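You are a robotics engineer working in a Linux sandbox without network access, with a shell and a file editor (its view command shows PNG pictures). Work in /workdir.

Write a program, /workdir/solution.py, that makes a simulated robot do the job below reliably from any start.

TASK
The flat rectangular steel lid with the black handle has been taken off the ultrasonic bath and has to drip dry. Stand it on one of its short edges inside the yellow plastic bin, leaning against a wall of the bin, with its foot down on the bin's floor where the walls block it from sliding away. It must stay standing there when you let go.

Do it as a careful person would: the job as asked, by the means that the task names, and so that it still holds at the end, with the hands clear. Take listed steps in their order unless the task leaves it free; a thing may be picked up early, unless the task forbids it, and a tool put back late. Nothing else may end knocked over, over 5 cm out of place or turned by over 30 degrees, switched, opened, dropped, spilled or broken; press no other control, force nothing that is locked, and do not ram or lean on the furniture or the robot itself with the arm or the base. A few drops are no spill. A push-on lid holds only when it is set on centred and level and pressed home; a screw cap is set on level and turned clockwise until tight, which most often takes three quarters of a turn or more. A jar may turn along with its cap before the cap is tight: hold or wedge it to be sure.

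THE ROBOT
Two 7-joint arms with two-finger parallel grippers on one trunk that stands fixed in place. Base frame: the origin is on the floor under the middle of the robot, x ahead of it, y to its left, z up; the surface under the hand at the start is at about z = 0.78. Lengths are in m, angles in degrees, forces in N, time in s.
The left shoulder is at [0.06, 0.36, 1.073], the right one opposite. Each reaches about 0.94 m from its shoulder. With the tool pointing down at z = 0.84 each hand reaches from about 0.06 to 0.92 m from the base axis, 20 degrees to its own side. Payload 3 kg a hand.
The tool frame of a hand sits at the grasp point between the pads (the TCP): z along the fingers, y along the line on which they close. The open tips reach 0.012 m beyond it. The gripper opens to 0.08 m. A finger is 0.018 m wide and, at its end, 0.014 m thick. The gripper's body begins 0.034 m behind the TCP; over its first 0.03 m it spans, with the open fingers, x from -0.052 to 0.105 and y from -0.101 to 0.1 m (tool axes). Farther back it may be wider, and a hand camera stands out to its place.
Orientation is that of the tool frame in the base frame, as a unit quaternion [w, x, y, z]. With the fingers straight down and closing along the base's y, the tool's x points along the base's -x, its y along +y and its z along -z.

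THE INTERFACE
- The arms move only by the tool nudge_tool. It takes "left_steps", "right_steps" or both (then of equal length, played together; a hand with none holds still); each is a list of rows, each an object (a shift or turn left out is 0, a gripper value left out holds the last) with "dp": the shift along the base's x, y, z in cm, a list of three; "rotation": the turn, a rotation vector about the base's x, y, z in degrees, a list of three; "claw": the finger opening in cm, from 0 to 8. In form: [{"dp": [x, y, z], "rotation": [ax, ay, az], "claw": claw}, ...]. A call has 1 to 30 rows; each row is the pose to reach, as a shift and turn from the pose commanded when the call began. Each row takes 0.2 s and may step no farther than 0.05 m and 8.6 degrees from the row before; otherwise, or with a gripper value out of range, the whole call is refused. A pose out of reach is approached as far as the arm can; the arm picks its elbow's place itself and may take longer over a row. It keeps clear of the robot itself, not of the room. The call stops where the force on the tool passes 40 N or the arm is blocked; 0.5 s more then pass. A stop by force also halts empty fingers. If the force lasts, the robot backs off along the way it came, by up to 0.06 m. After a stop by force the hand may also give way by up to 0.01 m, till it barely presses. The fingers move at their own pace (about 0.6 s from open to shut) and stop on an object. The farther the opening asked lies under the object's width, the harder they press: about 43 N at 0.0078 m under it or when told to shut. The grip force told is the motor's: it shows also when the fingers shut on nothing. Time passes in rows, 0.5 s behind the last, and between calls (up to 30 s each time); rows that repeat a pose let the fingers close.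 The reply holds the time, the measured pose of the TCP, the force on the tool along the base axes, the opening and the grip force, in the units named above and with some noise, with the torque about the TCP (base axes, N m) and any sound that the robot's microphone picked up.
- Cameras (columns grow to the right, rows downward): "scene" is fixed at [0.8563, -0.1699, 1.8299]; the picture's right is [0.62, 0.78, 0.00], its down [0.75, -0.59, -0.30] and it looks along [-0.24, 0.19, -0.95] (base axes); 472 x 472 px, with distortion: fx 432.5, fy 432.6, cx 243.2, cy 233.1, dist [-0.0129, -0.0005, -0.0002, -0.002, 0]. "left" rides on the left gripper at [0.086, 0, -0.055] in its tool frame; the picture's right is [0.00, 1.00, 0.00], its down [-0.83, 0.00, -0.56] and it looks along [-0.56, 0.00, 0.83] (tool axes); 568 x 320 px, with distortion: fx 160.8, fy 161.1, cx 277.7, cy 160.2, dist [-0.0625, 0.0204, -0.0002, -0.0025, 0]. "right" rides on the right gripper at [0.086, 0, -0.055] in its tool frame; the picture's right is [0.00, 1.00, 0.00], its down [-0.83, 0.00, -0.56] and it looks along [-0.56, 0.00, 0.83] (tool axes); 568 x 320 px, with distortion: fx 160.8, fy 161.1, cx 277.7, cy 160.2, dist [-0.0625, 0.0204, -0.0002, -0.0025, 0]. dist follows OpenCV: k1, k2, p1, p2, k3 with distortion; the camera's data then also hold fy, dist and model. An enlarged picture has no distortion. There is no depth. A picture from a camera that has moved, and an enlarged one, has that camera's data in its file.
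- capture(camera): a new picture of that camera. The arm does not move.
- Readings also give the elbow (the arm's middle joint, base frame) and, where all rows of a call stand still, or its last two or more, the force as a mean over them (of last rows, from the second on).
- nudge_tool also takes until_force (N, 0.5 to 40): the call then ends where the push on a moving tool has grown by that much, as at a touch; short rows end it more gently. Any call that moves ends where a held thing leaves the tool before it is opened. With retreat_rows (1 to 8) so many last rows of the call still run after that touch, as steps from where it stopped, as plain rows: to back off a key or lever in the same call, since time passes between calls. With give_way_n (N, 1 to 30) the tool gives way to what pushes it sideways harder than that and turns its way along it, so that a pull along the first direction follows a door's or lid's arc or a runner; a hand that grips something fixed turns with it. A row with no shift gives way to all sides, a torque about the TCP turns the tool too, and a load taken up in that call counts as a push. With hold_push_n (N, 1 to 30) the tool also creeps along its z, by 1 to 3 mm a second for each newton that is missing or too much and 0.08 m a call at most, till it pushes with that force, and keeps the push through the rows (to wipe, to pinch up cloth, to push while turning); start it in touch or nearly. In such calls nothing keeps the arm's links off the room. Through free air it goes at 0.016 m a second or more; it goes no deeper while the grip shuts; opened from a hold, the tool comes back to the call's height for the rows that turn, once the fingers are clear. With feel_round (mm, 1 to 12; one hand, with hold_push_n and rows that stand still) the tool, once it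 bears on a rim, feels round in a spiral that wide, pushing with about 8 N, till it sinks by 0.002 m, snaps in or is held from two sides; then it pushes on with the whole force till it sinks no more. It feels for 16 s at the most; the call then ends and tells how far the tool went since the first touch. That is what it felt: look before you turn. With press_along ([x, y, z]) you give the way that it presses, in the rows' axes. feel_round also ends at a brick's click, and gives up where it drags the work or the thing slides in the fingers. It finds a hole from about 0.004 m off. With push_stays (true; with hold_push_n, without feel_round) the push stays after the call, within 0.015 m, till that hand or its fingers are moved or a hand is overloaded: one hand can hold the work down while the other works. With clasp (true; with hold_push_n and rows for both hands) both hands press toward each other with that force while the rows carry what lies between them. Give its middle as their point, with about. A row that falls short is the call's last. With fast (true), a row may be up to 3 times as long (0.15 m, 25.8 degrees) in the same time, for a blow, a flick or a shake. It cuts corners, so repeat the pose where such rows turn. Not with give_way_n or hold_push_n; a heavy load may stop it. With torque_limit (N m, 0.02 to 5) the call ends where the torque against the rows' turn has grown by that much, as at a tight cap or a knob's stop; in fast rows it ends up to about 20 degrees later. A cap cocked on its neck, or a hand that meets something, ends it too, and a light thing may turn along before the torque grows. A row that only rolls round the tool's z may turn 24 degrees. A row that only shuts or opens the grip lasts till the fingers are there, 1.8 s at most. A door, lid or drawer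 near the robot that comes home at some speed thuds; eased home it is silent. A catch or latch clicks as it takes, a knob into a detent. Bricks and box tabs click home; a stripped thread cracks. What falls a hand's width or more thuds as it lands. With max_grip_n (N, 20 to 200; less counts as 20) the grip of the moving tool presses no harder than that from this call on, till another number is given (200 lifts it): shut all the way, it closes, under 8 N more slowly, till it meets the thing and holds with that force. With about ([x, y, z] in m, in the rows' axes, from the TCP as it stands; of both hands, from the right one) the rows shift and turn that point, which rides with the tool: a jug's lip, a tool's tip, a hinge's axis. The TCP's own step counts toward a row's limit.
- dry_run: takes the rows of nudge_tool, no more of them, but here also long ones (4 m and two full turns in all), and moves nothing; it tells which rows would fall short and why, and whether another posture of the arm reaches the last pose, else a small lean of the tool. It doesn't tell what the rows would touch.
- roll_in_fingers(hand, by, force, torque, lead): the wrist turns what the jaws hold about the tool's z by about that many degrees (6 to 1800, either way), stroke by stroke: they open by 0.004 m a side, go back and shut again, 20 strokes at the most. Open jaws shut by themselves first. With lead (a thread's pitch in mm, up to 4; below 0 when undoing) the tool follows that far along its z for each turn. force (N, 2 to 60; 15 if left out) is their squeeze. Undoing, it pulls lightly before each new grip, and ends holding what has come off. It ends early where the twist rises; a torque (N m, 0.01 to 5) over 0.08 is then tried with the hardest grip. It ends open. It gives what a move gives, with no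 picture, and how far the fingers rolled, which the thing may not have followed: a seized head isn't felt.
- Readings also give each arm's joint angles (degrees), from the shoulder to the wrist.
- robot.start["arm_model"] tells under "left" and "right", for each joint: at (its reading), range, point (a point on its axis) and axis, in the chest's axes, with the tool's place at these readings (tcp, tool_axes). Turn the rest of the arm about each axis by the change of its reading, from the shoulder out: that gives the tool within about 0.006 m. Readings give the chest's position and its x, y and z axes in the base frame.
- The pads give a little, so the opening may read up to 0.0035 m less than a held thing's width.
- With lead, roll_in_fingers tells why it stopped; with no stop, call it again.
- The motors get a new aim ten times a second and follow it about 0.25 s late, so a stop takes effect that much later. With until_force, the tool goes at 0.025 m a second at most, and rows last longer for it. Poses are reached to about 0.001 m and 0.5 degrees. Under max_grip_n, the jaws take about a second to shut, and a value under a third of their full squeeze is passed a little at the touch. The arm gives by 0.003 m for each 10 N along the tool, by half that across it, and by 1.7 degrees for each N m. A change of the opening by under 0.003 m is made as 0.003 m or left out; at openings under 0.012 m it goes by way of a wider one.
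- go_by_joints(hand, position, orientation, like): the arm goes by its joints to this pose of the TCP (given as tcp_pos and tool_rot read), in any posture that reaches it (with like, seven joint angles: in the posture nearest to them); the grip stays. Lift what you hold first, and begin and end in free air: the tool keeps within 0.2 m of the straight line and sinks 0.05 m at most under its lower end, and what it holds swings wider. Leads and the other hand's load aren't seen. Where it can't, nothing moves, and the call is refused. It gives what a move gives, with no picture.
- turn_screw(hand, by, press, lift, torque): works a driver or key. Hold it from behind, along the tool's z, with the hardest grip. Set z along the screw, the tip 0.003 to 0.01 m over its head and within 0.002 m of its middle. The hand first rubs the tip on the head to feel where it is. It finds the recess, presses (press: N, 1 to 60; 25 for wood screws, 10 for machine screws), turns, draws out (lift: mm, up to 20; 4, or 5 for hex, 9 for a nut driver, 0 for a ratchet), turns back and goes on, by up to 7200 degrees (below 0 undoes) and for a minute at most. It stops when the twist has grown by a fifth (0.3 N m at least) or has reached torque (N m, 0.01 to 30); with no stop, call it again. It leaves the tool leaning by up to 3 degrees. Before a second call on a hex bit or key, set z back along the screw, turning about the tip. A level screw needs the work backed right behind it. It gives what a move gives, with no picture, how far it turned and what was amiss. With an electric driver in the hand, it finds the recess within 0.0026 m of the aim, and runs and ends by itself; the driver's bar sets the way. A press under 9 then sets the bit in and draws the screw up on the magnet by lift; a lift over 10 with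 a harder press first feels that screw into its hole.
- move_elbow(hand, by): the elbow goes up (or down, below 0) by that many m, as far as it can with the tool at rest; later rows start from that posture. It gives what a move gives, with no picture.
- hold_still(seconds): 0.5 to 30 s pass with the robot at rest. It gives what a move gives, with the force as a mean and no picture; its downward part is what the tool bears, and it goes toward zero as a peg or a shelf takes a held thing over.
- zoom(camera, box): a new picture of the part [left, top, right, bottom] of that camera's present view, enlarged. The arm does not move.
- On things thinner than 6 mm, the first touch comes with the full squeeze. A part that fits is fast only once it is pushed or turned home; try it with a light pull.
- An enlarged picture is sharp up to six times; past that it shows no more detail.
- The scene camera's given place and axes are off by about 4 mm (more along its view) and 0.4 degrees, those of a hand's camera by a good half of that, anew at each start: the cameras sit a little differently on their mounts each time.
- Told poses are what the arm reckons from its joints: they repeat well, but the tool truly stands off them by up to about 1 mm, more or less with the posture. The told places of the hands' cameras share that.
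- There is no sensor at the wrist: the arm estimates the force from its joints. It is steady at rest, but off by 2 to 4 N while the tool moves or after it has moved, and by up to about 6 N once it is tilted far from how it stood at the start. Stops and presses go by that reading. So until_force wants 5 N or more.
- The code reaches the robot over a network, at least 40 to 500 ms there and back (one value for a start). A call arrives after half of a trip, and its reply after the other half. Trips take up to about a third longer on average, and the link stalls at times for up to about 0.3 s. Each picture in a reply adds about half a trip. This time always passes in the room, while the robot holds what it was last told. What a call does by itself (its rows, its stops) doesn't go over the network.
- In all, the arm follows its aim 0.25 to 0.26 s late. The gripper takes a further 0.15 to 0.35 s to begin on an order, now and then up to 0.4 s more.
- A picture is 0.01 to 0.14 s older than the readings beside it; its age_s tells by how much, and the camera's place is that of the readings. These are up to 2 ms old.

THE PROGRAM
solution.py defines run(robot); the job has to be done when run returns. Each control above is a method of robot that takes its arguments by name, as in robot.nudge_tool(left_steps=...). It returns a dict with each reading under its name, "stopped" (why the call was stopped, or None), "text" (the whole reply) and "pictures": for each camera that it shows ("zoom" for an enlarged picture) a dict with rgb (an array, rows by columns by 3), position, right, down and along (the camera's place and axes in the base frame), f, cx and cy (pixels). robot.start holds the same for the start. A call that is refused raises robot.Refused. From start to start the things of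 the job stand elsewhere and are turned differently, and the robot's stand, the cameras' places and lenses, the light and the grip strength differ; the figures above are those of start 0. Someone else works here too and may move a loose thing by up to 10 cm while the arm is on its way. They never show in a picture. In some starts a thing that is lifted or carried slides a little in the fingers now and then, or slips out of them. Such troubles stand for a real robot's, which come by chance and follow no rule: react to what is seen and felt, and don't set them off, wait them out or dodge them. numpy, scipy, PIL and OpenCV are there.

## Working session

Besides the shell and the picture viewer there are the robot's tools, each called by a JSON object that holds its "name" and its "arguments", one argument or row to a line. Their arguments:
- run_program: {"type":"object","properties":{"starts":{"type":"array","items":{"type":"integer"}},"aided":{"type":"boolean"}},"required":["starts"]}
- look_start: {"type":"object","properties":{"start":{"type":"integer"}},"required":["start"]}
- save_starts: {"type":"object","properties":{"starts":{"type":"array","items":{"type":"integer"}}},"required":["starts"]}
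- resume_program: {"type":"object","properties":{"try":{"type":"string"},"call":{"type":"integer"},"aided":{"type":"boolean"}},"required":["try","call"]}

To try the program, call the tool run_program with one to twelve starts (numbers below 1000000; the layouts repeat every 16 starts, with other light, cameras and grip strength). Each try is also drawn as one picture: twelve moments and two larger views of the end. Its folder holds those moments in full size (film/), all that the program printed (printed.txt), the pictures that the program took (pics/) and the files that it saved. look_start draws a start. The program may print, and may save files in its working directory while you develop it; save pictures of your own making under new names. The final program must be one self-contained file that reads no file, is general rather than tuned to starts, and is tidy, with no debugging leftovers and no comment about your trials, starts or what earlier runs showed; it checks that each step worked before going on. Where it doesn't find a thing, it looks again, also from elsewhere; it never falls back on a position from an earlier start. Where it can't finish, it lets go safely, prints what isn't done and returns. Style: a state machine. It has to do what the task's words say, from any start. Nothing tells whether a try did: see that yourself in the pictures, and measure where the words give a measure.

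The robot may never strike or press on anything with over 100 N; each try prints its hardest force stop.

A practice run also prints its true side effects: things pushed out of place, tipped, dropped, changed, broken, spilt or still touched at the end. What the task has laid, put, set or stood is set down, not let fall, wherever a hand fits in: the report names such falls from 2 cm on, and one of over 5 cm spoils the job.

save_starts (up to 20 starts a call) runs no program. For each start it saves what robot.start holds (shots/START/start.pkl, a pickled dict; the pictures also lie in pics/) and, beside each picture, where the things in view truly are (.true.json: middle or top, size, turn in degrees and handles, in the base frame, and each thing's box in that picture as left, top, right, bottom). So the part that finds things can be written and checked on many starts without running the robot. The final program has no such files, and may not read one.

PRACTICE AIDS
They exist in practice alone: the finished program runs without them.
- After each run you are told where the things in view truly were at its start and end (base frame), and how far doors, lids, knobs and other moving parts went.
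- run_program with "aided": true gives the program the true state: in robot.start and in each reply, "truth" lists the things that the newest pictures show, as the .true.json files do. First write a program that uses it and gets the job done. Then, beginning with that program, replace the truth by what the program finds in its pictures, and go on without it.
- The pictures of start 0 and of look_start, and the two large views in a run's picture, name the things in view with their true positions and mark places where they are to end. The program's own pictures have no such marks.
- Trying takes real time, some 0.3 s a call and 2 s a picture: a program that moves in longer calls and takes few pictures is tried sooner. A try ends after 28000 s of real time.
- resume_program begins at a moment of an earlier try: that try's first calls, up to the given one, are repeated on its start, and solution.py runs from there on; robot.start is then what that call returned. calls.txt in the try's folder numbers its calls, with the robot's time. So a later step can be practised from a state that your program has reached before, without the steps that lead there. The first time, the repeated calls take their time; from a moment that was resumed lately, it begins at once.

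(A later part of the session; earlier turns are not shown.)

```bash
cd /workdir && sed -n 1,420p solution.py
```

```text
"""Stand the bath lid on a short edge in the yellow bin.

The lid is wider than the bin, so it stands upright only on the skew: its foot cuts across a
corner of the bin, where both walls block it, and it leans on the opposite long wall.  One hand
lifts it by the handle and hands it to the other, which pinches its top edge and so stays outside
the bin while it sets the lid down.

Frames.  Lid: origin in the middle of the plate, x along its length toward the end that will be
on top, z toward the handle.  Bin: origin under its middle, x across it, y toward its back wall.
"""
from collections import namedtuple
from itertools import product

import cv2
import numpy as np
from scipy import ndimage
from scipy.spatial.transform import Rotation

HANDS = ("left", "right")
OTHER = {"left": "right", "right": "left"}

BENCH_Z = 0.78
LOW_THINGS_Z = 0.91            # the bin and the loose things on the bench stay under this height
LOW_DEPTH = 0.34               # farther back than this from the bench's front edge stand tall machines

SHELF_X, SHELF_Y = 0.42, 0.487  # shelves stand at the robot's left, behind this x and beyond this y

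LID_HALF = np.array([0.131, 0.084, 0.003])
LID_BEVEL = 0.0005
BAR_HEIGHT, BAR_HALF, BAR_RADIUS, BAR_BEND = 0.024, 0.041, 0.004, 0.010

BIN_HEIGHT, BIN_FLOOR, BIN_LIP = 0.125, 0.004, 0.069
BIN_RIM_HALF = np.array([0.0738, 0.1172])
BIN_BASE_HALF = np.array([0.0688, 0.1120])
BIN_INSIDE = np.array([0.071, 0.112])       # from the middle to the inner faces of the walls

X, Y, Z = np.eye(3)


# ---------------------------------------------------------------- poses

def unit(vectors):
    return vectors / np.maximum(np.linalg.norm(vectors, axis=-1, keepdims=True), 1e-9)


def dot(first, second):
    return np.sum(first * second, axis=-1)


def shift(x=0.0, y=0.0, z=0.0):
    pose = np.eye(4)
    pose[:3, 3] = x, y, z
    return pose


def turn(axis, degrees):
    pose = np.eye(4)
    pose[:3, :3] = Rotation.from_rotvec(axis * np.radians(degrees)).as_matrix()
    return pose


def inverse(pose):
    return np.linalg.inv(pose)


def apply(pose, points):
    """Points (m, 3) of a frame, for one pose or a stack of poses."""
    return points @ np.swapaxes(pose[..., :3, :3], -1, -2) + pose[..., None, :3, 3]


def turn_between(first, second):
    """Rotation vectors, in base axes, that take the first orientations to the second."""
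    change = second[..., :3, :3] @ np.swapaxes(first[..., :3, :3], -1, -2)
    return Rotation.from_matrix(change.reshape(-1, 3, 3)).as_rotvec().reshape(change.shape[:-1])


def apart(first, second):
    """Distance in m and angle in degrees between poses."""
    return (np.linalg.norm(second[..., :3, 3] - first[..., :3, 3], axis=-1),
            np.degrees(np.linalg.norm(turn_between(first, second), axis=-1)))


def blend(first, second, part):
    """The poses that lie this part of the way along straight moves."""
    first, second = np.broadcast_arrays(first, second)
    step = Rotation.from_rotvec(part * turn_between(first, second).reshape(-1, 3)).as_matrix()
    pose = first + part * (second - first)
    pose[..., :3, :3] = step.reshape(pose.shape[:-2] + (3, 3)) @ first[..., :3, :3]
    return pose


def heading(pose):
    return np.degrees(np.arctan2(pose[1, 0], pose[0, 0]))


def slope(lid):
    return np.degrees(np.arcsin(np.clip(lid[2, 0], -1, 1)))


def box_distance(points, half):
    """Signed distance from points to a box about the origin."""
    out = np.abs(points) - half
    return np.linalg.norm(np.maximum(out, 0), axis=-1) + np.minimum(out.max(axis=-1), 0)


# ---------------------------------------------------------------- arms

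# Joint angles at which the hands wait, high over the bench's edge; the left elbow is tucked in.
REST = {"left": (-26, -23, 23, 123, 9, 79, -5), "right": (6, -20, 4, 126, 1, 75, 9)}
TUCKED_Y = 0.28
SWEEP_PARTS = 10

# Balls (x, y, z, radius) in the tool frame that cover the gripper's body, its camera and the wrist.
HAND_BALLS = np.array(
    [(0, y, -0.064, 0.032) for y in (-0.075, -0.038, 0, 0.038, 0.075)]
    + [(0.086, 0, -0.062, 0.026), (0.05, 0, -0.09, 0.025), (-0.028, 0, -0.07, 0.026),
       (0, 0, -0.125, 0.05), (0, 0, -0.175, 0.055), (0, 0, -0.235, 0.055)])
# Balls on the forearm: how far from the elbow to the wrist, how far along the axis of the nearer one, radius.
FOREARM_BALLS = np.array([(0, 0.06, 0.058), (0, -0.06, 0.058), (0.25, 0, 0.075), (0.5, 0, 0.075), (0.75, 0, 0.075),
                          (1, 0.06, 0.065), (1, -0.06, 0.065)])
BALL_RADII = np.concatenate([HAND_BALLS[:, 3], FOREARM_BALLS[:, 2]])


def finger_balls(opening):
    return np.array([(0, side * (opening / 2 + out), z, radius) for side in (1, -1)
                     for out, z, radius in ((0.007, 0.004, 0.012), (0.011, -0.012, 0.013), (0.016, -0.028, 0.016))])


Track = namedtuple("Track", "joints cost balls")


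class Arm:
    """Kinematics of one arm, for many postures at once."""

    def __init__(self, start, hand):
        model = start["arm_model"][hand]
        axes, origin = np.array(start["chest axes"]), np.array(start["chest position"])
        self.at = np.radians(model["at"])
        self.low, self.high = np.radians(model["range"]).T
        self.points = np.array(model["point"]) @ axes + origin
        self.axes = np.array(model["axis"]) @ axes
        self.axes /= np.linalg.norm(self.axes, axis=1, keepdims=True)
        self.crosses = np.cross(np.eye(3), self.axes[:, None])
        self.tool = shift(*(np.array(model["tcp"]) @ axes + origin))
        self.tool[:3, :3] = Rotation.from_matrix((np.array(model["tool_axes"]) @ axes).T).as_matrix()
        self.shoulder = self.points[0]
        self.last_joint = apply(inverse(self.tool), self.points[6:])[0]
        self.wrist_offset = np.linalg.norm(self.points[6] - self.points[5])
        self.span = (np.linalg.norm(self.points[3] - self.points[1])
                     + np.linalg.norm(self.points[5] - self.points[3]))
        self.rest = np.radians(REST[hand])
        self.parked = self.forward(self.rest[None])[0][0]

    def forward(self, joints):
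        """Tool poses, and a point and the axis of each joint."""
        pose = np.tile(np.eye(4), (len(joints), 1, 1))
        link = pose.copy()
        points, axes = [], []
        for point, axis, cross, angle in zip(self.points, self.axes, self.crosses, (joints - self.at).T):
            points.append(pose[:, :3, :3] @ point + pose[:, :3, 3])
            axes.append(pose[:, :3, :3] @ axis)
            angle = angle[:, None, None]
            link[:, :3, :3] = np.eye(3) + np.sin(angle) * cross + (1 - np.cos(angle)) * (cross @ cross)
            link[:, :3, 3] = point - link[:, :3, :3] @ point
            pose = pose @ link
        return pose @ self.tool, np.stack(points, 1), np.stack(axes, 1)

    def balls(self, joints):
        tool, points, axes = self.forward(joints)
        part, aside = FOREARM_BALLS[:, :1], FOREARM_BALLS[:, 1:2]
        forearm = (1 - part) * (points[:, 3:4] + aside * axes[:, 3:4]) + part * (points[:, 5:6] + aside * axes[:, 5:6])
        return np.concatenate([apply(tool, HAND_BALLS[:, :3]), forearm], axis=1)

    def may_reach(self, tools):
        """A quick test: could the wrist lie near enough to the shoulder?"""
        joint = apply(tools, self.last_joint[None])[:, 0] - self.shoulder
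        along = np.abs(np.sum(joint * tools[:, :3, 2], axis=1))
        across = np.sqrt(np.sum(joint ** 2, axis=1) - along ** 2) - self.wrist_offset
        return np.hypot(along, across) < self.span

    def step(self, joints, goal, tuck=False):
        """One damped step toward the goals.  The spare freedom eases the joints, and may tuck the elbow in."""
        tool, points, axes = self.forward(joints)
        error = np.hstack([goal[:, :3, 3] - tool[:, :3, 3], 0.3 * turn_between(tool, goal)])
        columns = np.concatenate([np.cross(axes, tool[:, None, :3, 3] - points), 0.3 * axes], axis=2)
        jacobian = np.swapaxes(columns, 1, 2)
        relief = 0.25 * (np.maximum(self.low + 0.45 - joints, 0) - np.maximum(joints - self.high + 0.45, 0))
        if tuck:
            outward = np.cross(axes[:, :3], points[:, 3:4] - points[:, :3])[..., 1]
            relief[:, :3] -= 30 * np.clip(points[:, 3, 1:2] - TUCKED_Y, 0, 0.04) * outward
        error -= (jacobian @ relief[..., None])[..., 0]
        weights = np.linalg.solve(jacobian @ columns + 2e-4 * np.eye(6), error[..., None])
        change = (columns @ weights)[..., 0] + relief
        change /= np.maximum(np.abs(change).max(axis=1, keepdims=True) / 0.35, 1)
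        return np.clip(joints + change, self.low, self.high)

    def strain(self, joints, goal):
        """A cost that grows near the ends of the joints and of the reach, and is endless off the goal."""
        tool, points, _ = self.forward(joints)
        distance, angle = apart(tool, goal)
        room = np.degrees(np.minimum(joints - self.low, self.high - joints).min(axis=1))
        slack = self.span - np.linalg.norm(points[:, 5] - self.shoulder, axis=1)
        strain = np.maximum(1 - room / 20, 0) ** 2 + np.maximum(1 - slack / 0.03, 0) ** 2
        return np.where((distance > 0.003) | (angle > 1.5) | (strain > 0.7), np.inf, 3 * strain)

    def postures(self, joints, goal, parts, tuck=False):
        """The postures along straight tool moves, each with its aim."""
        joints = np.broadcast_to(joints, (len(goal), 7))
        first = self.forward(joints)[0]
        for part in np.arange(1, parts + 1) / parts:
            aim = blend(first, goal, part)
            for _ in range(4):
                joints = self.step(joints, aim, tuck)
            yield joints, aim

    def follow(self, joints, goal, parts=6):
        """Straight tool moves, in which the arm finds its own posture."""
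        postures, aims = zip(*self.postures(joints, goal, parts))
        return Track(postures[-1], np.max(list(map(self.strain, postures, aims)), axis=0),
                     np.stack(list(map(self.balls, postures)), axis=1))

    def sweep(self, first, last):
        """The arm's balls as it goes by its joints from the first postures to the last."""
        parts = np.arange(1, SWEEP_PARTS + 1) / SWEEP_PARTS
        return np.stack([self.balls(first + part * (last - first)) for part in parts], axis=1)

    def swing(self, joints, goal):
        """Moves by the joints, to postures with the elbow tucked in."""
        last = list(self.postures(joints, goal, 6, tuck=True))[-1][0]
        for tuck in [True] * 10 + [False] * 3:
            last = self.step(last, goal, tuck)
        return Track(last, self.strain(last, goal), self.sweep(joints, last))


# ---------------------------------------------------------------- planning

TOOL_DOWN = turn(Y, 180)
STAND_OFF = shift(z=-0.07)     # tool poses begin and end this far back along the fingers
CARRY_Z = 0.925                # the lid's lowest edge while it is carried
DRAG_LENGTH = 0.09
END_FOR_END = turn(Z, 180)
BIN_CORNERS = list(product((1, -1), repeat=2))
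CLEAR_Z = 1.13                 # an empty hand rises this high before it goes home
HANDLE_OPENING, PLATE_OPENING = 0.032, 0.055
OPEN_TIPS = np.array([(x, y, 1) for x, y in product((1, -1), repeat=2)]) * (0.009, HANDLE_OPENING / 2 + 0.014, 0.012)

# skew: between the lid's foot and the bin's long walls; gaps: from its corners to the long wall and the end wall
# height: of the foot over the bin's floor
Stance = namedtuple("Stance", "skew slope gaps height")
OVER_BIN = Stance(33, 82, (0.015, 0.025), CARRY_Z - BENCH_Z)
LOW_IN_BIN = Stance(33, 82, (0.015, 0.025), 0.014)
SEATED = Stance(47.5, 78.5, (-0.0015, -0.005), 0.009)     # the light bin yields, so that both walls come to touch
STANDING = Stance(46, 78, (0.0, 0.0), 0.0)
SLID_DOWN = Stance(0, 41, (0.0, 0.012), 0.0)              # the whole foot lies against the long wall

LID_POINTS = np.array([(x, y, -1) for x in np.linspace(-1, 1, 7) for y in (-1, 0, 1)]) * LID_HALF

# tool: the tool's pose in the lid's frame
Grip = namedtuple("Grip", "tool cost")
# joints: the giver's, with the lid lifted
Picking = namedtuple("Picking", "lid grip joints cost")
# approach, placing: the taker's balls on those ways
Taking = namedtuple("Taking", "pinch approach placing cost")
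# The giver lifts the lid with the grip and brings it to the meeting pose, where the other hand pinches it.
Plan = namedtuple("Plan", "giver lid grip meeting pinch cost")
# first, last: tool poses with the fingertips on the plate
Drag = namedtuple("Drag", "hand first last cost")


def handle_grip(pitch, roll, spin):
    """A grip on the handle's bar, drawn back where the open fingertips would scrape the plate."""
    tool = shift(z=BAR_HEIGHT - 0.002) @ turn(X, roll) @ turn(Y, pitch) @ turn(Z, spin) @ TOOL_DOWN
    scrape = max(LID_HALF[2] + 0.001 - apply(tool, OPEN_TIPS)[:, 2].min(), 0.0)
    return Grip(tool @ shift(z=scrape / tool[2, 2]), 0.8 * (pitch / 30) ** 2 + 3 * (roll / 20) ** 2)


def handle_grips():
    """The hand may lean along the bar (pitch) or across it (roll) for more reach."""
    return [handle_grip(*angles) for angles in product((0, 12, -12, 24, -24, 34, -34), (0, 10, -10, 20, -20), (0, 180))]


def edge_pinches():
    """Pinches of the plate in the middle of its top edge or, where it holds less well, at a top corner."""
    depth = 0.019
    places = [(0, angle) for angle in (0, 12, -12, 24, -24)]
    places += [(side, side * angle) for side in (1, -1) for angle in range(0, 91, 15)]
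    return [Grip(shift(LID_HALF[0] - depth, side * (LID_HALF[1] - depth)) @ turn(Z, angle) @ turn(Y, -90)
                 @ turn(Z, spin), 2.0 * abs(side))
            for (side, angle), spin in product(places, (90, -90))]


def across_corner(bin_pose, corner, stance):
    """The lid with its foot across a corner of the bin, leaning away from that corner."""
    skew, signs = np.radians(stance.skew), np.array(corner)
    x, y = signs * (BIN_INSIDE - stance.gaps - LID_HALF[1] * np.array([np.sin(skew), np.cos(skew)]))
    z = BIN_FLOOR + stance.height + 2 * LID_HALF[2] * np.cos(np.radians(stance.slope))
    toward = np.degrees(np.arctan2(-signs[1] * np.sin(skew), -signs[0] * np.cos(skew)))
    return bin_pose @ shift(x, y, z) @ turn(Z, toward) @ turn(Y, -stance.slope) @ shift(LID_HALF[0], 0, -LID_HALF[2])


def corner_faced(lid, bin_pose):
    return tuple(np.where((inverse(bin_pose) @ lid)[:2, 2] > 0, 1, -1))


def leaning_way(bin_pose, corner):
    return np.array([across_corner(bin_pose, corner, stance) for stance in (OVER_BIN, LOW_IN_BIN, SEATED)])


def laid_flat(lid):
    return shift(*lid[:2, 3], BENCH_Z + LID_HALF[2]) @ turn(Z, heading(lid))


def raised(lid):
    return shift(z=max(CARRY_Z - apply(lid, LID_POINTS)[:, 2].min(), 0.0)) @ lid


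def risen(tools):
    """Tool poses moved up, where they are lower, to the height from which a hand goes home."""
    tools = tools.copy()
    tools[..., 2, 3] = np.maximum(tools[..., 2, 3], CLEAR_Z)
    return tools


def bin_gap(points, bin_pose):
    local = apply(inverse(bin_pose), points) - BIN_HEIGHT / 2 * Z
    return box_distance(local, np.append(BIN_RIM_HALF, BIN_HEIGHT / 2))


def lifted(lid, bin_pose):
    """The lid raised from where it lies, and drawn off the bin if it could catch on the rim from outside."""
    beside = -0.02 < bin_gap(apply(lid, LID_POINTS), bin_pose).min() < 0.03
    return shift(*(0.02 * beside * unit(lid[:2, 3] - bin_pose[:2, 3]))) @ raised(lid)


def gap_cost(gap, least=0.004, ample=0.035):
    return np.where(gap < least, np.inf, 2 * np.maximum(1 - gap / ample, 0) ** 2)


def lid_gap(balls, lid):
    """Least gap between the balls (n, m, 3) of an arm and the lid with its handle."""
    local = apply(inverse(lid), balls)
    bar = box_distance(local - BAR_HEIGHT / 2 * Z, np.array([BAR_HALF, 0, BAR_HEIGHT / 2]) + BAR_RADIUS)
    return (np.minimum(box_distance(local, LID_HALF), bar) - BALL_RADII[:balls.shape[-2]]).min(axis=-1)


def passing_gap(balls, lids):
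    """For ways (n, moments, m, 3) of an arm, the least gap of each to its lid."""
    return np.min([lid_gap(moment, lids) for moment in np.swapaxes(balls, 0, 1)], axis=0)


def arms_gap(first, second):
    """Least gap between the balls of two arms, over all their moments."""
    between = first.reshape(-1, len(BALL_RADII), 1, 1, 3) - second.reshape(-1, len(BALL_RADII), 3)
    return (np.linalg.norm(between, axis=-1) - BALL_RADII[:, None, None] - BALL_RADII).min()


class Planner:
    """Chooses grips and poses that the arms can follow without touching anything."""

    def __init__(self, arms, joints, bin_pose, bench):
        self.arms, self.joints, self.bin, self.bench = arms, joints, bin_pose, bench

    def room_gap(self, points, radii):
        """Least gap from balls (n, ..., m, 3) to the bench, the shelves, the bin and the other things.

        The outlines of the other things are rough, so they make a way dear but never rule it out.  The gap to
        the shelves counts double, for the left elbow has to work close beside them.
        """
        shelves = np.hypot(np.maximum(points[..., 0] - SHELF_X, 0), np.maximum(SHELF_Y - points[..., 1], 0))
        gaps = [np.minimum(bin_gap(points, self.bin), points[..., 2] - BENCH_Z) - radii, 2 * (shelves - radii),
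                np.maximum(self.bench.gap(points) - radii, 0.008)]
        return np.minimum.reduce(gaps).reshape(len(points), -1).min(axis=1)

    def carry_cost(self, first, last, holds):
        """What it costs that a carried lid comes near the tall things between these tool poses."""
        lids = np.array([blend(first, last, part) @ inverse(holds) for part in np.linspace(0.1, 1, 6)])
        return gap_cost(self.bench.distances(apply(lids, LID_POINTS))[1].min(axis=(0, 2)) + 0.004, ample=0.05)

    def travel(self, hand, joints, goals, parts=5, holds=None):
        """Follow one straight move after the other, counting strain, nearness and turning."""
        arm, cost, extra, balls = self.arms[hand], 0.0, 0.0, []
        for goal in goals:
            joints = np.broadcast_to(joints, (len(goal), 7))
            first = arm.forward(joints)[0]
            extra = extra + 0.002 * apart(first, goal)[1]
            if holds is not None:
                extra = extra + self.carry_cost(first, goal, holds)
            joints, strain, swept = arm.follow(joints, goal, parts)
            cost = np.maximum(cost, strain + gap_cost(self.room_gap(swept, BALL_RADII)))
            balls.append(swept)
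        return Track(joints, cost + extra, np.concatenate(balls, axis=1))

    def meetings(self, keep=150):
        """Poses of the lid at which it can change hands, and their costs: best is free bench all round beneath it."""
        flat = np.array([shift(self.bench.edge + depth, y, BENCH_Z + 0.01) @ turn(Z, yaw)
                         for depth, y, yaw in product((0.08, 0.14), np.arange(-0.12, 0.27, 0.055), range(0, 360, 20))])
        ground = apply(flat, LID_POINTS)
        room = np.minimum(bin_gap(ground, self.bin), self.bench.distances(ground)[0]).min(axis=1)
        costs = (2.5 * np.maximum(1 - room / 0.04, 0).clip(0, 1.5) ** 2 + np.abs(flat[:, 1, 3] - self.bin[1, 3])
                 + 0.03 / (flat[:, 0, 3] - self.bench.edge))
        best = np.argsort(costs)[:keep]
        return np.array([raised(pose @ turn(Y, -30)) for pose in flat[best]]), costs[best]

    def corner_cost(self, corner):
        """The lid should lean over free bench and not toward the machines behind it."""
        rest = leaning_way(self.bin, corner)[-1]
        room = self.bench.distances(apply(rest, LID_POINTS[-3:]))[0].min()
        return 8 * max(np.cos(np.radians(heading(rest))) - 0.2, 0) + gap_cost(room + 0.02)

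    def placing(self, hand, joints, pinches, corners):
        """Carry the pinched lid into the bin, let go, and leave without touching it."""
        arm = self.arms[hand]
        ways = {corner: leaning_way(self.bin, corner) for corner in set(corners)}
        costs = {corner: self.corner_cost(corner) for corner in ways}
        lids = np.array([ways[corner] for corner in corners])
        over, low, seated = np.swapaxes(lids @ pinches[:, None], 0, 1)
        carry = self.travel(hand, joints, [over], 8, pinches)
        lower = self.travel(hand, carry.joints, [low, seated, seated @ STAND_OFF, risen(seated @ STAND_OFF)], 2)
        cost = np.maximum(carry.cost, lower.cost) + [costs[corner] for corner in corners]
        cost += gap_cost(passing_gap(arm.sweep(lower.joints, arm.rest), lids[:, -1]), 0.01, 0.04)
```

{"name": "run_program", "arguments": {
  "starts": [2036,2037,2038,2039,2040,2041,2042,2043,2044,2045,2046,2047]
}}

```text
start 2036: the program ran to its end; ended at 122 s after 70 calls; force stops 0; side effects: none; picture: runs/036_start2036/film.png
truly, at the start (base frame, m): bath lid middle [0.742, 0.259, 0.796], turned -96.0 degrees; parts bin middle [0.808, -0.105, 0.842], turned -111.0 degrees; valve spring middle [0.722, -0.282, 0.805], turned -90.0 degrees; valve spring middle [0.722, -0.324, 0.805], turned -50.0 degrees; engine valve middle [0.78, -0.282, 0.835], turned -90.0 degrees; engine valve middle [0.78, -0.324, 0.835], turned -90.0 degrees; valve spring middle [0.722, -0.366, 0.805], turned -10.0 degrees; engine valve middle [0.78, -0.366, 0.835], turned -90.0 degrees; valve spring middle [0.722, -0.408, 0.805], turned 30.0 degrees; long steel tray middle [0.75, -0.382, 0.791], turned -90.0 degrees; engine valve middle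 [0.78, -0.408, 0.835], turned -90.0 degrees
truly, at the end (base frame, m): bath lid middle [0.852, -0.124, 0.916], turned -157.0 degrees; parts bin middle [0.813, -0.107, 0.842], turned -111.0 degrees; valve spring middle [0.722, -0.282, 0.805], turned -90.0 degrees; valve spring middle [0.722, -0.324, 0.805], turned -50.0 degrees; valve spring middle [0.722, -0.366, 0.805], turned -10.0 degrees; valve spring middle [0.722, -0.408, 0.805], turned 30.0 degrees
truly, parts that move: measure button slides from 0 (shut) to 4 (open) mm: -0 at the start, -0 to -0 on the way, -0 at the end; tester probe slides from 0 (shut) to 110 (open) mm: 0 at the start, 0 to 0 on the way, 0 at the end; air valve lever turns from 0 (shut) to 90 (open) degrees: 0 at the start, 0 to 0 on the way, 0 at the end; blow-off hood turns from 0 (shut) to 105 (open) degrees: -0 at the start, -0 to -0 on the way, -0 at the end; air pressure selector turns from -45 (shut) to 45 (open) degrees: 45 at the start, 45 to 45 on the way, 45 at the end; blow-off stop button slides from 0 (shut) to 4 (open) mm: -0 at the start, -0 to -0 on the way, -0 at the end; blow-off start button slides from 0 (shut) to 4 (open) mm: -0 at the start, -0 to -0 on the way, -0 at the end
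Done: the lid leans in the bin, 11 degrees from upright.

start 2037: the program ran to its end; ended at 142 s after 85 calls; force stops 0; side effects: none; picture: runs/036_start2037/film.png
truly, at the start (base frame, m): bath lid middle [0.766, 0.263, 0.796], turned -26.0 degrees; parts bin middle [0.865, -0.022, 0.842], turned 106.0 degrees; valve spring middle [0.722, -0.279, 0.805], turned -90.0 degrees; engine valve middle [0.78, -0.279, 0.835], turned -90.0 degrees; valve spring middle [0.722, -0.321, 0.805], turned -50.0 degrees; engine valve middle [0.78, -0.321, 0.835], turned -90.0 degrees; valve spring middle [0.722, -0.363, 0.805], turned -10.0 degrees
truly, at the end (base frame, m): bath lid middle [0.908, -0.008, 0.915], turned -121.0 degrees; parts bin middle [0.872, -0.011, 0.842], turned 102.0 degrees; valve spring middle [0.722, -0.279, 0.805], turned -90.0 degrees; valve spring middle [0.722, -0.321, 0.805], turned -50.0 degrees; valve spring middle [0.722, -0.363, 0.805], turned -10.0 degrees; valve spring middle [0.722, -0.405, 0.805], turned 30.0 degrees
truly, parts that move: measure button slides from 0 (shut) to 4 (open) mm: -0 at the start, -0 to -0 on the way, -0 at the end; tester probe slides from 0 (shut) to 110 (open) mm: 0 at the start, 0 to 0 on the way, 0 at the end; air valve lever turns from 0 (shut) to 90 (open) degrees: 0 at the start, 0 to 0 on the way, 0 at the end; rinse water lever turns from 0 (shut) to 80 (open) degrees: 0 at the start, 0 to 0 on the way, 0 at the end; blow-off hood turns from 0 (shut) to 105 (open) degrees: -0 at the start, -0 to -0 on the way, -0 at the end; air pressure selector turns from -45 (shut) to 45 (open) degrees: 45 at the start, 45 to 45 on the way, 45 at the end
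Setback in grasp: the lid is no longer where it lay
Done: the lid leans in the bin, 13 degrees from upright.

start 2038: the program ran to its end; ended at 92 s after 70 calls; force stops 0; side effects: none; picture: runs/036_start2038/film.png
truly, at the start (base frame, m): bath lid middle [0.707, 0.297, 0.796], turned -3.0 degrees; parts bin middle [0.732, 0.05, 0.842], turned 107.0 degrees; lab beaker middle [0.73, 0.52, 0.827], turned -90.0 degrees
truly, at the end (base frame, m): bath lid middle [0.781, 0.064, 0.916], turned 58.0 degrees; parts bin middle [0.74, 0.055, 0.842], turned 104.0 degrees; valve spring middle [0.672, -0.269, 0.805], turned -50.0 degrees; valve spring middle [0.672, -0.311, 0.805], turned -10.0 degrees; valve spring middle [0.672, -0.227, 0.805], turned -90.0 degrees; valve spring middle [0.672, -0.353, 0.805], turned 30.0 degrees; engine valve middle [0.73, -0.269, 0.835], turned -90.0 degrees; engine valve middle [0.73, -0.311, 0.835], turned -90.0 degrees; engine valve middle [0.73, -0.227, 0.835], turned -90.0 degrees; engine valve middle [0.73, -0.353, 0.835], turned -90.0 degrees; long steel tray middle [0.7, -0.327, 0.791], turned -90.0 degrees
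truly, parts that move: measure button slides from 0 (shut) to 4 (open) mm: -0 at the start, -0 to -0 on the way, -0 at the end; tester probe slides from 0 (shut) to 110 (open) mm: 0 at the start, 0 to 0 on the way, 0 at the end; air valve lever turns from 0 (shut) to 90 (open) degrees: 0 at the start, 0 to 0 on the way, 0 at the end; blow-off hood turns from 0 (shut) to 105 (open) degrees: -0 at the start, -0 to -0 on the way, -0 at the end; air pressure selector turns from -45 (shut) to 45 (open) degrees: 45 at the start, 45 to 45 on the way, 45 at the end
Done: the lid leans in the bin, 11 degrees from upright.

start 2039: the program ran to its end; ended at 149 s after 85 calls; force stops 0; side effects: none; picture: runs/036_start2039/film.png
truly, at the start (base frame, m): bath lid middle [0.874, 0.094, 0.796], turned 10.0 degrees; parts bin middle [0.802, -0.139, 0.842], turned 92.0 degrees; valve spring middle [0.684, -0.38, 0.805], turned -90.0 degrees; engine valve middle [0.742, -0.38, 0.835], turned -90.0 degrees; valve spring middle [0.684, -0.422, 0.805], turned -50.0 degrees; engine valve middle [0.742, -0.422, 0.835], turned -90.0 degrees; valve spring middle [0.684, -0.464, 0.805], turned -10.0 degrees; engine valve middle [0.742, -0.464, 0.835], turned -90.0 degrees; valve spring middle [0.684, -0.506, 0.805], turned 30.0 degrees; engine valve middle [0.742, -0.506, 0.835], turned -90.0 degrees; long steel tray middle [0.712, -0.48, 0.791], turned -90.0 degrees; tester probe middle [1.027, 0.33, 1.089], slid to 0.0 (shut 0.0, open 0.11)
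truly, at the end (base frame, m): bath lid middle [0.85, -0.138, 0.916], turned 43.0 degrees; parts bin middle [0.809, -0.135, 0.842], turned 89.0 degrees; valve spring middle [0.684, -0.38, 0.805], turned -90.0 degrees; valve spring middle [0.684, -0.422, 0.805], turned -50.0 degrees; engine valve middle [0.742, -0.38, 0.835], turned -90.0 degrees; valve spring middle [0.684, -0.464, 0.805], turned -10.0 degrees
truly, parts that move: tester probe slides from 0 (shut) to 110 (open) mm: 0 at the start, 0 to 0 on the way, 0 at the end; air valve lever turns from 0 (shut) to 90 (open) degrees: 0 at the start, 0 to 0 on the way, 0 at the end; air pressure selector turns from -45 (shut) to 45 (open) degrees: 45 at the start, 45 to 45 on the way, 45 at the end; measure button slides from 0 (shut) to 4 (open) mm: -0 at the start, -0 to -0 on the way, -0 at the end; blow-off hood turns from 0 (shut) to 105 (open) degrees: -0 at the start, -0 to -0 on the way, -0 at the end; blow-off stop button slides from 0 (shut) to 4 (open) mm: -0 at the start, -0 to -0 on the way, -0 at the end; blow-off start button slides from 0 (shut) to 4 (open) mm: -0 at the start, -0 to -0 on the way, -0 at the end
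Setback in grasp: the lid is no longer where it lay
Done: the lid leans in the bin, 11 degrees from upright.

start 2040: the program ran to its end; ended at 316 s after 221 calls; force stops 0; side effects: none; picture: runs/036_start2040/film.png
truly, at the start (base frame, m): bath lid middle [0.723, 0.248, 0.796], turned -68.0 degrees; parts bin middle [0.825, -0.113, 0.842], turned -10.0 degrees; valve spring middle [0.722, -0.286, 0.805], turned -90.0 degrees; valve spring middle [0.722, -0.328, 0.805], turned -50.0 degrees; engine valve middle [0.78, -0.286, 0.835], turned -90.0 degrees; engine valve middle [0.78, -0.328, 0.835], turned -90.0 degrees; valve spring middle [0.722, -0.37, 0.805], turned -10.0 degrees; lab beaker middle [0.78, 0.47, 0.827], turned -90.0 degrees; engine valve middle [0.78, -0.37, 0.835], turned -90.0 degrees; valve spring middle [0.722, -0.412, 0.805], turned 30.0 degrees; engine valve middle [0.78, -0.412, 0.835], turned -90.0 degrees; long steel tray middle [0.75, -0.386, 0.791], turned -90.0 degrees
truly, at the end (base frame, m): bath lid middle [0.817, -0.149, 0.914], turned 125.0 degrees; parts bin middle [0.83, -0.12, 0.842], turned -14.0 degrees; valve spring middle [0.722, -0.286, 0.805], turned -90.0 degrees; valve spring middle [0.722, -0.328, 0.805], turned -50.0 degrees; valve spring middle [0.722, -0.37, 0.805], turned -10.0 degrees; valve spring middle [0.722, -0.412, 0.805], turned 30.0 degrees
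truly, parts that move: tester probe slides from 0 (shut) to 110 (open) mm: 0 at the start, 0 to 0 on the way, 0 at the end; air valve lever turns from 0 (shut) to 90 (open) degrees: 0 at the start, 0 to 0 on the way, 0 at the end; rinse water lever turns from 0 (shut) to 80 (open) degrees: 0 at the start, 0 to 0 on the way, 0 at the end; measure button slides from 0 (shut) to 4 (open) mm: -0 at the start, -0 to -0 on the way, -0 at the end; blow-off hood turns from 0 (shut) to 105 (open) degrees: -0 at the start, -0 to -0 on the way, -0 at the end; air pressure selector turns from -45 (shut) to 45 (open) degrees: 45 at the start, 45 to 45 on the way, 45 at the end; blow-off stop button slides from 0 (shut) to 4 (open) mm: -0 at the start, -0 to -0 on the way, -0 at the end
Setback in grasp: the lid is no longer where it lay
Setback in survey: the bin and the lid are not both in sight
Setback in survey: the bin and the lid are not both in sight
Setback in survey: the bin and the lid are not both in sight
Setback in survey: the bin and the lid are not both in sight
Setback in survey: the bin and the lid are not both in sight
Not done: the lid does not stand in the bin.

start 2041: the program ran to its end; ended at 327 s after 205 calls; force stops 0; side effects: sonic lid on the floor; picture: runs/036_start2041/film.png
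truly, at the start (base frame, m): bath lid middle [0.677, 0.088, 0.796], turned -4.0 degrees; parts bin middle [0.755, -0.162, 0.842], turned 170.0 degrees; valve spring middle [0.672, -0.349, 0.805], turned -90.0 degrees; valve spring middle [0.672, -0.391, 0.805], turned -50.0 degrees; engine valve middle [0.73, -0.349, 0.835], turned -90.0 degrees; engine valve middle [0.73, -0.391, 0.835], turned -90.0 degrees; valve spring middle [0.672, -0.433, 0.805], turned -10.0 degrees; engine valve middle [0.73, -0.433, 0.835], turned -90.0 degrees; valve spring middle [0.672, -0.475, 0.805], turned 30.0 degrees; engine valve middle [0.73, -0.475, 0.835], turned -90.0 degrees; long steel tray middle [0.7, -0.449, 0.791], turned -90.0 degrees
truly, at the end (base frame, m): bath lid middle [0.23, -0.561, 0.016], turned 58.0 degrees; parts bin middle [0.755, -0.162, 0.842], turned 170.0 degrees; valve spring middle [0.672, -0.349, 0.805], turned -90.0 degrees; valve spring middle [0.672, -0.391, 0.805], turned -50.0 degrees; valve spring middle [0.672, -0.433, 0.805], turned -10.0 degrees; engine valve middle [0.73, -0.349, 0.835], turned -90.0 degrees; engine valve middle [0.73, -0.391, 0.835], turned -90.0 degrees; valve spring middle [0.672, -0.475, 0.805], turned 30.0 degrees; engine valve middle [0.73, -0.433, 0.835], turned -90.0 degrees
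truly, parts that move: measure button slides from 0 (shut) to 4 (open) mm: -0 at the start, -0 to -0 on the way, -0 at the end; air pressure selector turns from -45 (shut) to 45 (open) degrees: 45 at the start, 45 to 45 on the way, 45 at the end; air valve lever turns from 0 (shut) to 90 (open) degrees: 0 at the start, 0 to 0 on the way, 0 at the end; tester probe slides from 0 (shut) to 110 (open) mm: 0 at the start, 0 to 0 on the way, 0 at the end; blow-off hood turns from 0 (shut) to 105 (open) degrees: -0 at the start, -0 to -0 on the way, -0 at the end
Setback in carry: the right hand did not arrive: stopped in row 11 (right hand): the held thing left the tool; the commanded pose is now the measured one
Setback in survey: the bin and the lid are not both in sight
Setback in survey: the bin and the lid are not both in sight
Setback in survey: the bin and the lid are not both in sight
Setback in survey: the bin and the lid are not both in sight
Setback in survey: the bin and the lid are not both in sight
Not done: the lid does not stand in the bin.

start 2042: the program ran to its end; ended at 92 s after 70 calls; force stops 0; side effects: none; picture: runs/036_start2042/film.png
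truly, at the start (base frame, m): bath lid middle [0.881, 0.151, 0.796], turned -53.0 degrees; parts bin middle [0.775, -0.167, 0.842], turned 175.0 degrees
truly, at the end (base frame, m): bath lid middle [0.775, -0.116, 0.916], turned -138.0 degrees; parts bin middle [0.774, -0.158, 0.842], turned 176.0 degrees
truly, parts that move: air valve lever turns from 0 (shut) to 90 (open) degrees: 0 at the start, 0 to 0 on the way, 0 at the end; tester probe slides from 0 (shut) to 110 (open) mm: 0 at the start, 0 to 0 on the way, 0 at the end; air pressure selector turns from -45 (shut) to 45 (open) degrees: 45 at the start, 45 to 45 on the way, 45 at the end; measure button slides from 0 (shut) to 4 (open) mm: -0 at the start, -0 to -0 on the way, -0 at the end; blow-off hood turns from 0 (shut) to 105 (open) degrees: -0 at the start, -0 to -0 on the way, -0 at the end; blow-off stop button slides from 0 (shut) to 4 (open) mm: -0 at the start, -0 to -0 on the way, -0 at the end
Done: the lid leans in the bin, 11 degrees from upright.

start 2043: the program ran to its end; ended at 84 s after 70 calls; force stops 0; side effects: none; picture: runs/036_start2043/film.png
truly, at the start (base frame, m): bath lid middle [0.803, 0.274, 0.796], turned -60.0 degrees; parts bin middle [0.924, -0.033, 0.842], turned -132.0 degrees
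truly, at the end (base frame, m): bath lid middle [0.885, -0.001, 0.915], turned -85.0 degrees; parts bin middle [0.918, -0.025, 0.842], turned -130.0 degrees
truly, parts that move: measure button slides from 0 (shut) to 4 (open) mm: -0 at the start, -0 to -0 on the way, -0 at the end; tester probe slides from 0 (shut) to 110 (open) mm: 0 at the start, 0 to 0 on the way, 0 at the end; air valve lever turns from 0 (shut) to 90 (open) degrees: 0 at the start, 0 to 0 on the way, 0 at the end; blow-off hood turns from 0 (shut) to 105 (open) degrees: -0 at the start, -0 to -0 on the way, -0 at the end; air pressure selector turns from -45 (shut) to 45 (open) degrees: 45 at the start, 45 to 45 on the way, 45 at the end
Done: the lid leans in the bin, 12 degrees from upright.

start 2044: the program ran to its end; ended at 102 s after 70 calls; force stops 0; side effects: none; picture: runs/036_start2044/film.png
truly, at the start (base frame, m): bath lid middle [0.739, 0.288, 0.796], turned 3.0 degrees; parts bin middle [0.759, 0.036, 0.842], turned 128.0 degrees; valve spring middle [0.722, -0.306, 0.805], turned -90.0 degrees; engine valve middle [0.78, -0.306, 0.835], turned -90.0 degrees; valve spring middle [0.722, -0.348, 0.805], turned -50.0 degrees; engine valve middle [0.78, -0.348, 0.835], turned -90.0 degrees; valve spring middle [0.722, -0.39, 0.805], turned -10.0 degrees; engine valve middle [0.78, -0.39, 0.835], turned -90.0 degrees
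truly, at the end (base frame, m): bath lid middle [0.799, 0.064, 0.916], turned 81.0 degrees; parts bin middle [0.765, 0.041, 0.842], turned 127.0 degrees; valve spring middle [0.722, -0.306, 0.805], turned -90.0 degrees; valve spring middle [0.722, -0.348, 0.805], turned -50.0 degrees; valve spring middle [0.722, -0.39, 0.805], turned -10.0 degrees; valve spring middle [0.722, -0.432, 0.805], turned 30.0 degrees
truly, parts that move: tester probe slides from 0 (shut) to 110 (open) mm: 0 at the start, 0 to 0 on the way, 0 at the end; rinse water lever turns from 0 (shut) to 80 (open) degrees: 0 at the start, 0 to 0 on the way, 0 at the end; measure button slides from 0 (shut) to 4 (open) mm: -0 at the start, -0 to -0 on the way, -0 at the end; air pressure selector turns from -45 (shut) to 45 (open) degrees: 45 at the start, 45 to 45 on the way, 45 at the end; air valve lever turns from 0 (shut) to 90 (open) degrees: 0 at the start, 0 to 0 on the way, 0 at the end
Done: the lid leans in the bin, 11 degrees from upright.

start 2045: the program ran to its end; ended at 154 s after 108 calls; force stops 0; side effects: none; picture: runs/036_start2045/film.png
truly, at the start (base frame, m): bath lid middle [0.791, 0.061, 0.796], turned -4.0 degrees; parts bin middle [0.833, -0.168, 0.842], turned 76.0 degrees; valve spring middle [0.744, -0.38, 0.805], turned -90.0 degrees; valve spring middle [0.744, -0.422, 0.805], turned -50.0 degrees; valve spring middle [0.744, -0.464, 0.805], turned -10.0 degrees; engine valve middle [0.802, -0.38, 0.835], turned -90.0 degrees; engine valve middle [0.802, -0.422, 0.835], turned -90.0 degrees; valve spring middle [0.744, -0.506, 0.805], turned 30.0 degrees; engine valve middle [0.802, -0.464, 0.835], turned -90.0 degrees
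truly, at the end (base frame, m): bath lid middle [0.881, -0.179, 0.915], turned 28.0 degrees; parts bin middle [0.843, -0.165, 0.842], turned 73.0 degrees; valve spring middle [0.744, -0.38, 0.805], turned -90.0 degrees
truly, parts that move: air pressure selector turns from -45 (shut) to 45 (open) degrees: 45 at the start, 45 to 45 on the way, 45 at the end; air valve lever turns from 0 (shut) to 90 (open) degrees: 0 at the start, 0 to 0 on the way, 0 at the end; tester probe slides from 0 (shut) to 110 (open) mm: 0 at the start, 0 to 0 on the way, 0 at the end; measure button slides from 0 (shut) to 4 (open) mm: -0 at the start, -0 to -0 on the way, -0 at the end; blow-off hood turns from 0 (shut) to 105 (open) degrees: -0 at the start, -0 to -0 on the way, -0 at the end; blow-off stop button slides from 0 (shut) to 4 (open) mm: -0 at the start, -0 to -0 on the way, -0 at the end; blow-off start button slides from 0 (shut) to 4 (open) mm: -0 at the start, -0 to -0 on the way, -0 at the end
Setback in grasp: the lid is no longer where it lay
Setback in lift: the left hand did not arrive: stopped in row 5 (left hand): the held thing left the tool; the commanded pose is now the measured one
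Done: the lid leans in the bin, 11 degrees from upright.

start 2046: the program ran to its end; ended at 92 s after 70 calls; force stops 0; side effects: none; picture: runs/036_start2046/film.png
truly, at the start (base frame, m): bath lid middle [0.724, 0.26, 0.796], turned -125.0 degrees; parts bin middle [0.812, -0.071, 0.842], turned 143.0 degrees; valve spring middle [0.722, -0.309, 0.805], turned -90.0 degrees; valve spring middle [0.722, -0.351, 0.805], turned -50.0 degrees; engine valve middle [0.78, -0.309, 0.835], turned -90.0 degrees; engine valve middle [0.78, -0.351, 0.835], turned -90.0 degrees; valve spring middle [0.722, -0.393, 0.805], turned -10.0 degrees; engine valve middle [0.78, -0.393, 0.835], turned -90.0 degrees; valve spring middle [0.722, -0.435, 0.805], turned 30.0 degrees
truly, at the end (base frame, m): bath lid middle [0.837, -0.035, 0.915], turned -170.0 degrees; parts bin middle [0.822, -0.066, 0.842], turned 147.0 degrees; valve spring middle [0.722, -0.309, 0.805], turned -90.0 degrees; valve spring middle [0.722, -0.351, 0.805], turned -50.0 degrees; valve spring middle [0.722, -0.393, 0.805], turned -10.0 degrees; valve spring middle [0.722, -0.435, 0.805], turned 30.0 degrees
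truly, parts that move: measure button slides from 0 (shut) to 4 (open) mm: -0 at the start, -0 to -0 on the way, -0 at the end; tester probe slides from 0 (shut) to 110 (open) mm: 0 at the start, 0 to 0 on the way, 0 at the end; air valve lever turns from 0 (shut) to 90 (open) degrees: 0 at the start, 0 to 0 on the way, 0 at the end; blow-off hood turns from 0 (shut) to 105 (open) degrees: -0 at the start, -0 to -0 on the way, -0 at the end; air pressure selector turns from -45 (shut) to 45 (open) degrees: 45 at the start, 45 to 45 on the way, 45 at the end
Done: the lid leans in the bin, 13 degrees from upright.

start 2047: the program ran to its end; ended at 93 s after 70 calls; force stops 0; side effects: none; picture: runs/036_start2047/film.png
truly, at the start (base frame, m): bath lid middle [0.801, 0.275, 0.796], turned 31.0 degrees; parts bin middle [0.881, -0.017, 0.842], turned -81.0 degrees; valve spring middle [0.772, -0.229, 0.805], turned -90.0 degrees; valve spring middle [0.772, -0.271, 0.805], turned -50.0 degrees
truly, at the end (base frame, m): bath lid middle [0.929, -0.01, 0.915], turned -35.0 degrees; parts bin middle [0.892, -0.02, 0.842], turned -79.0 degrees
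truly, parts that move: tester probe slides from 0 (shut) to 110 (open) mm: 0 at the start, 0 to 0 on the way, 0 at the end; air valve lever turns from 0 (shut) to 90 (open) degrees: 0 at the start, 0 to 0 on the way, 0 at the end; measure button slides from 0 (shut) to 4 (open) mm: -0 at the start, -0 to -0 on the way, -0 at the end; blow-off hood turns from 0 (shut) to 105 (open) degrees: -0 at the start, -0 to -0 on the way, -0 at the end; air pressure selector turns from -45 (shut) to 45 (open) degrees: 45 at the start, 45 to 45 on the way, 45 at the end
Done: the lid leans in the bin, 11 degrees from upright.
```

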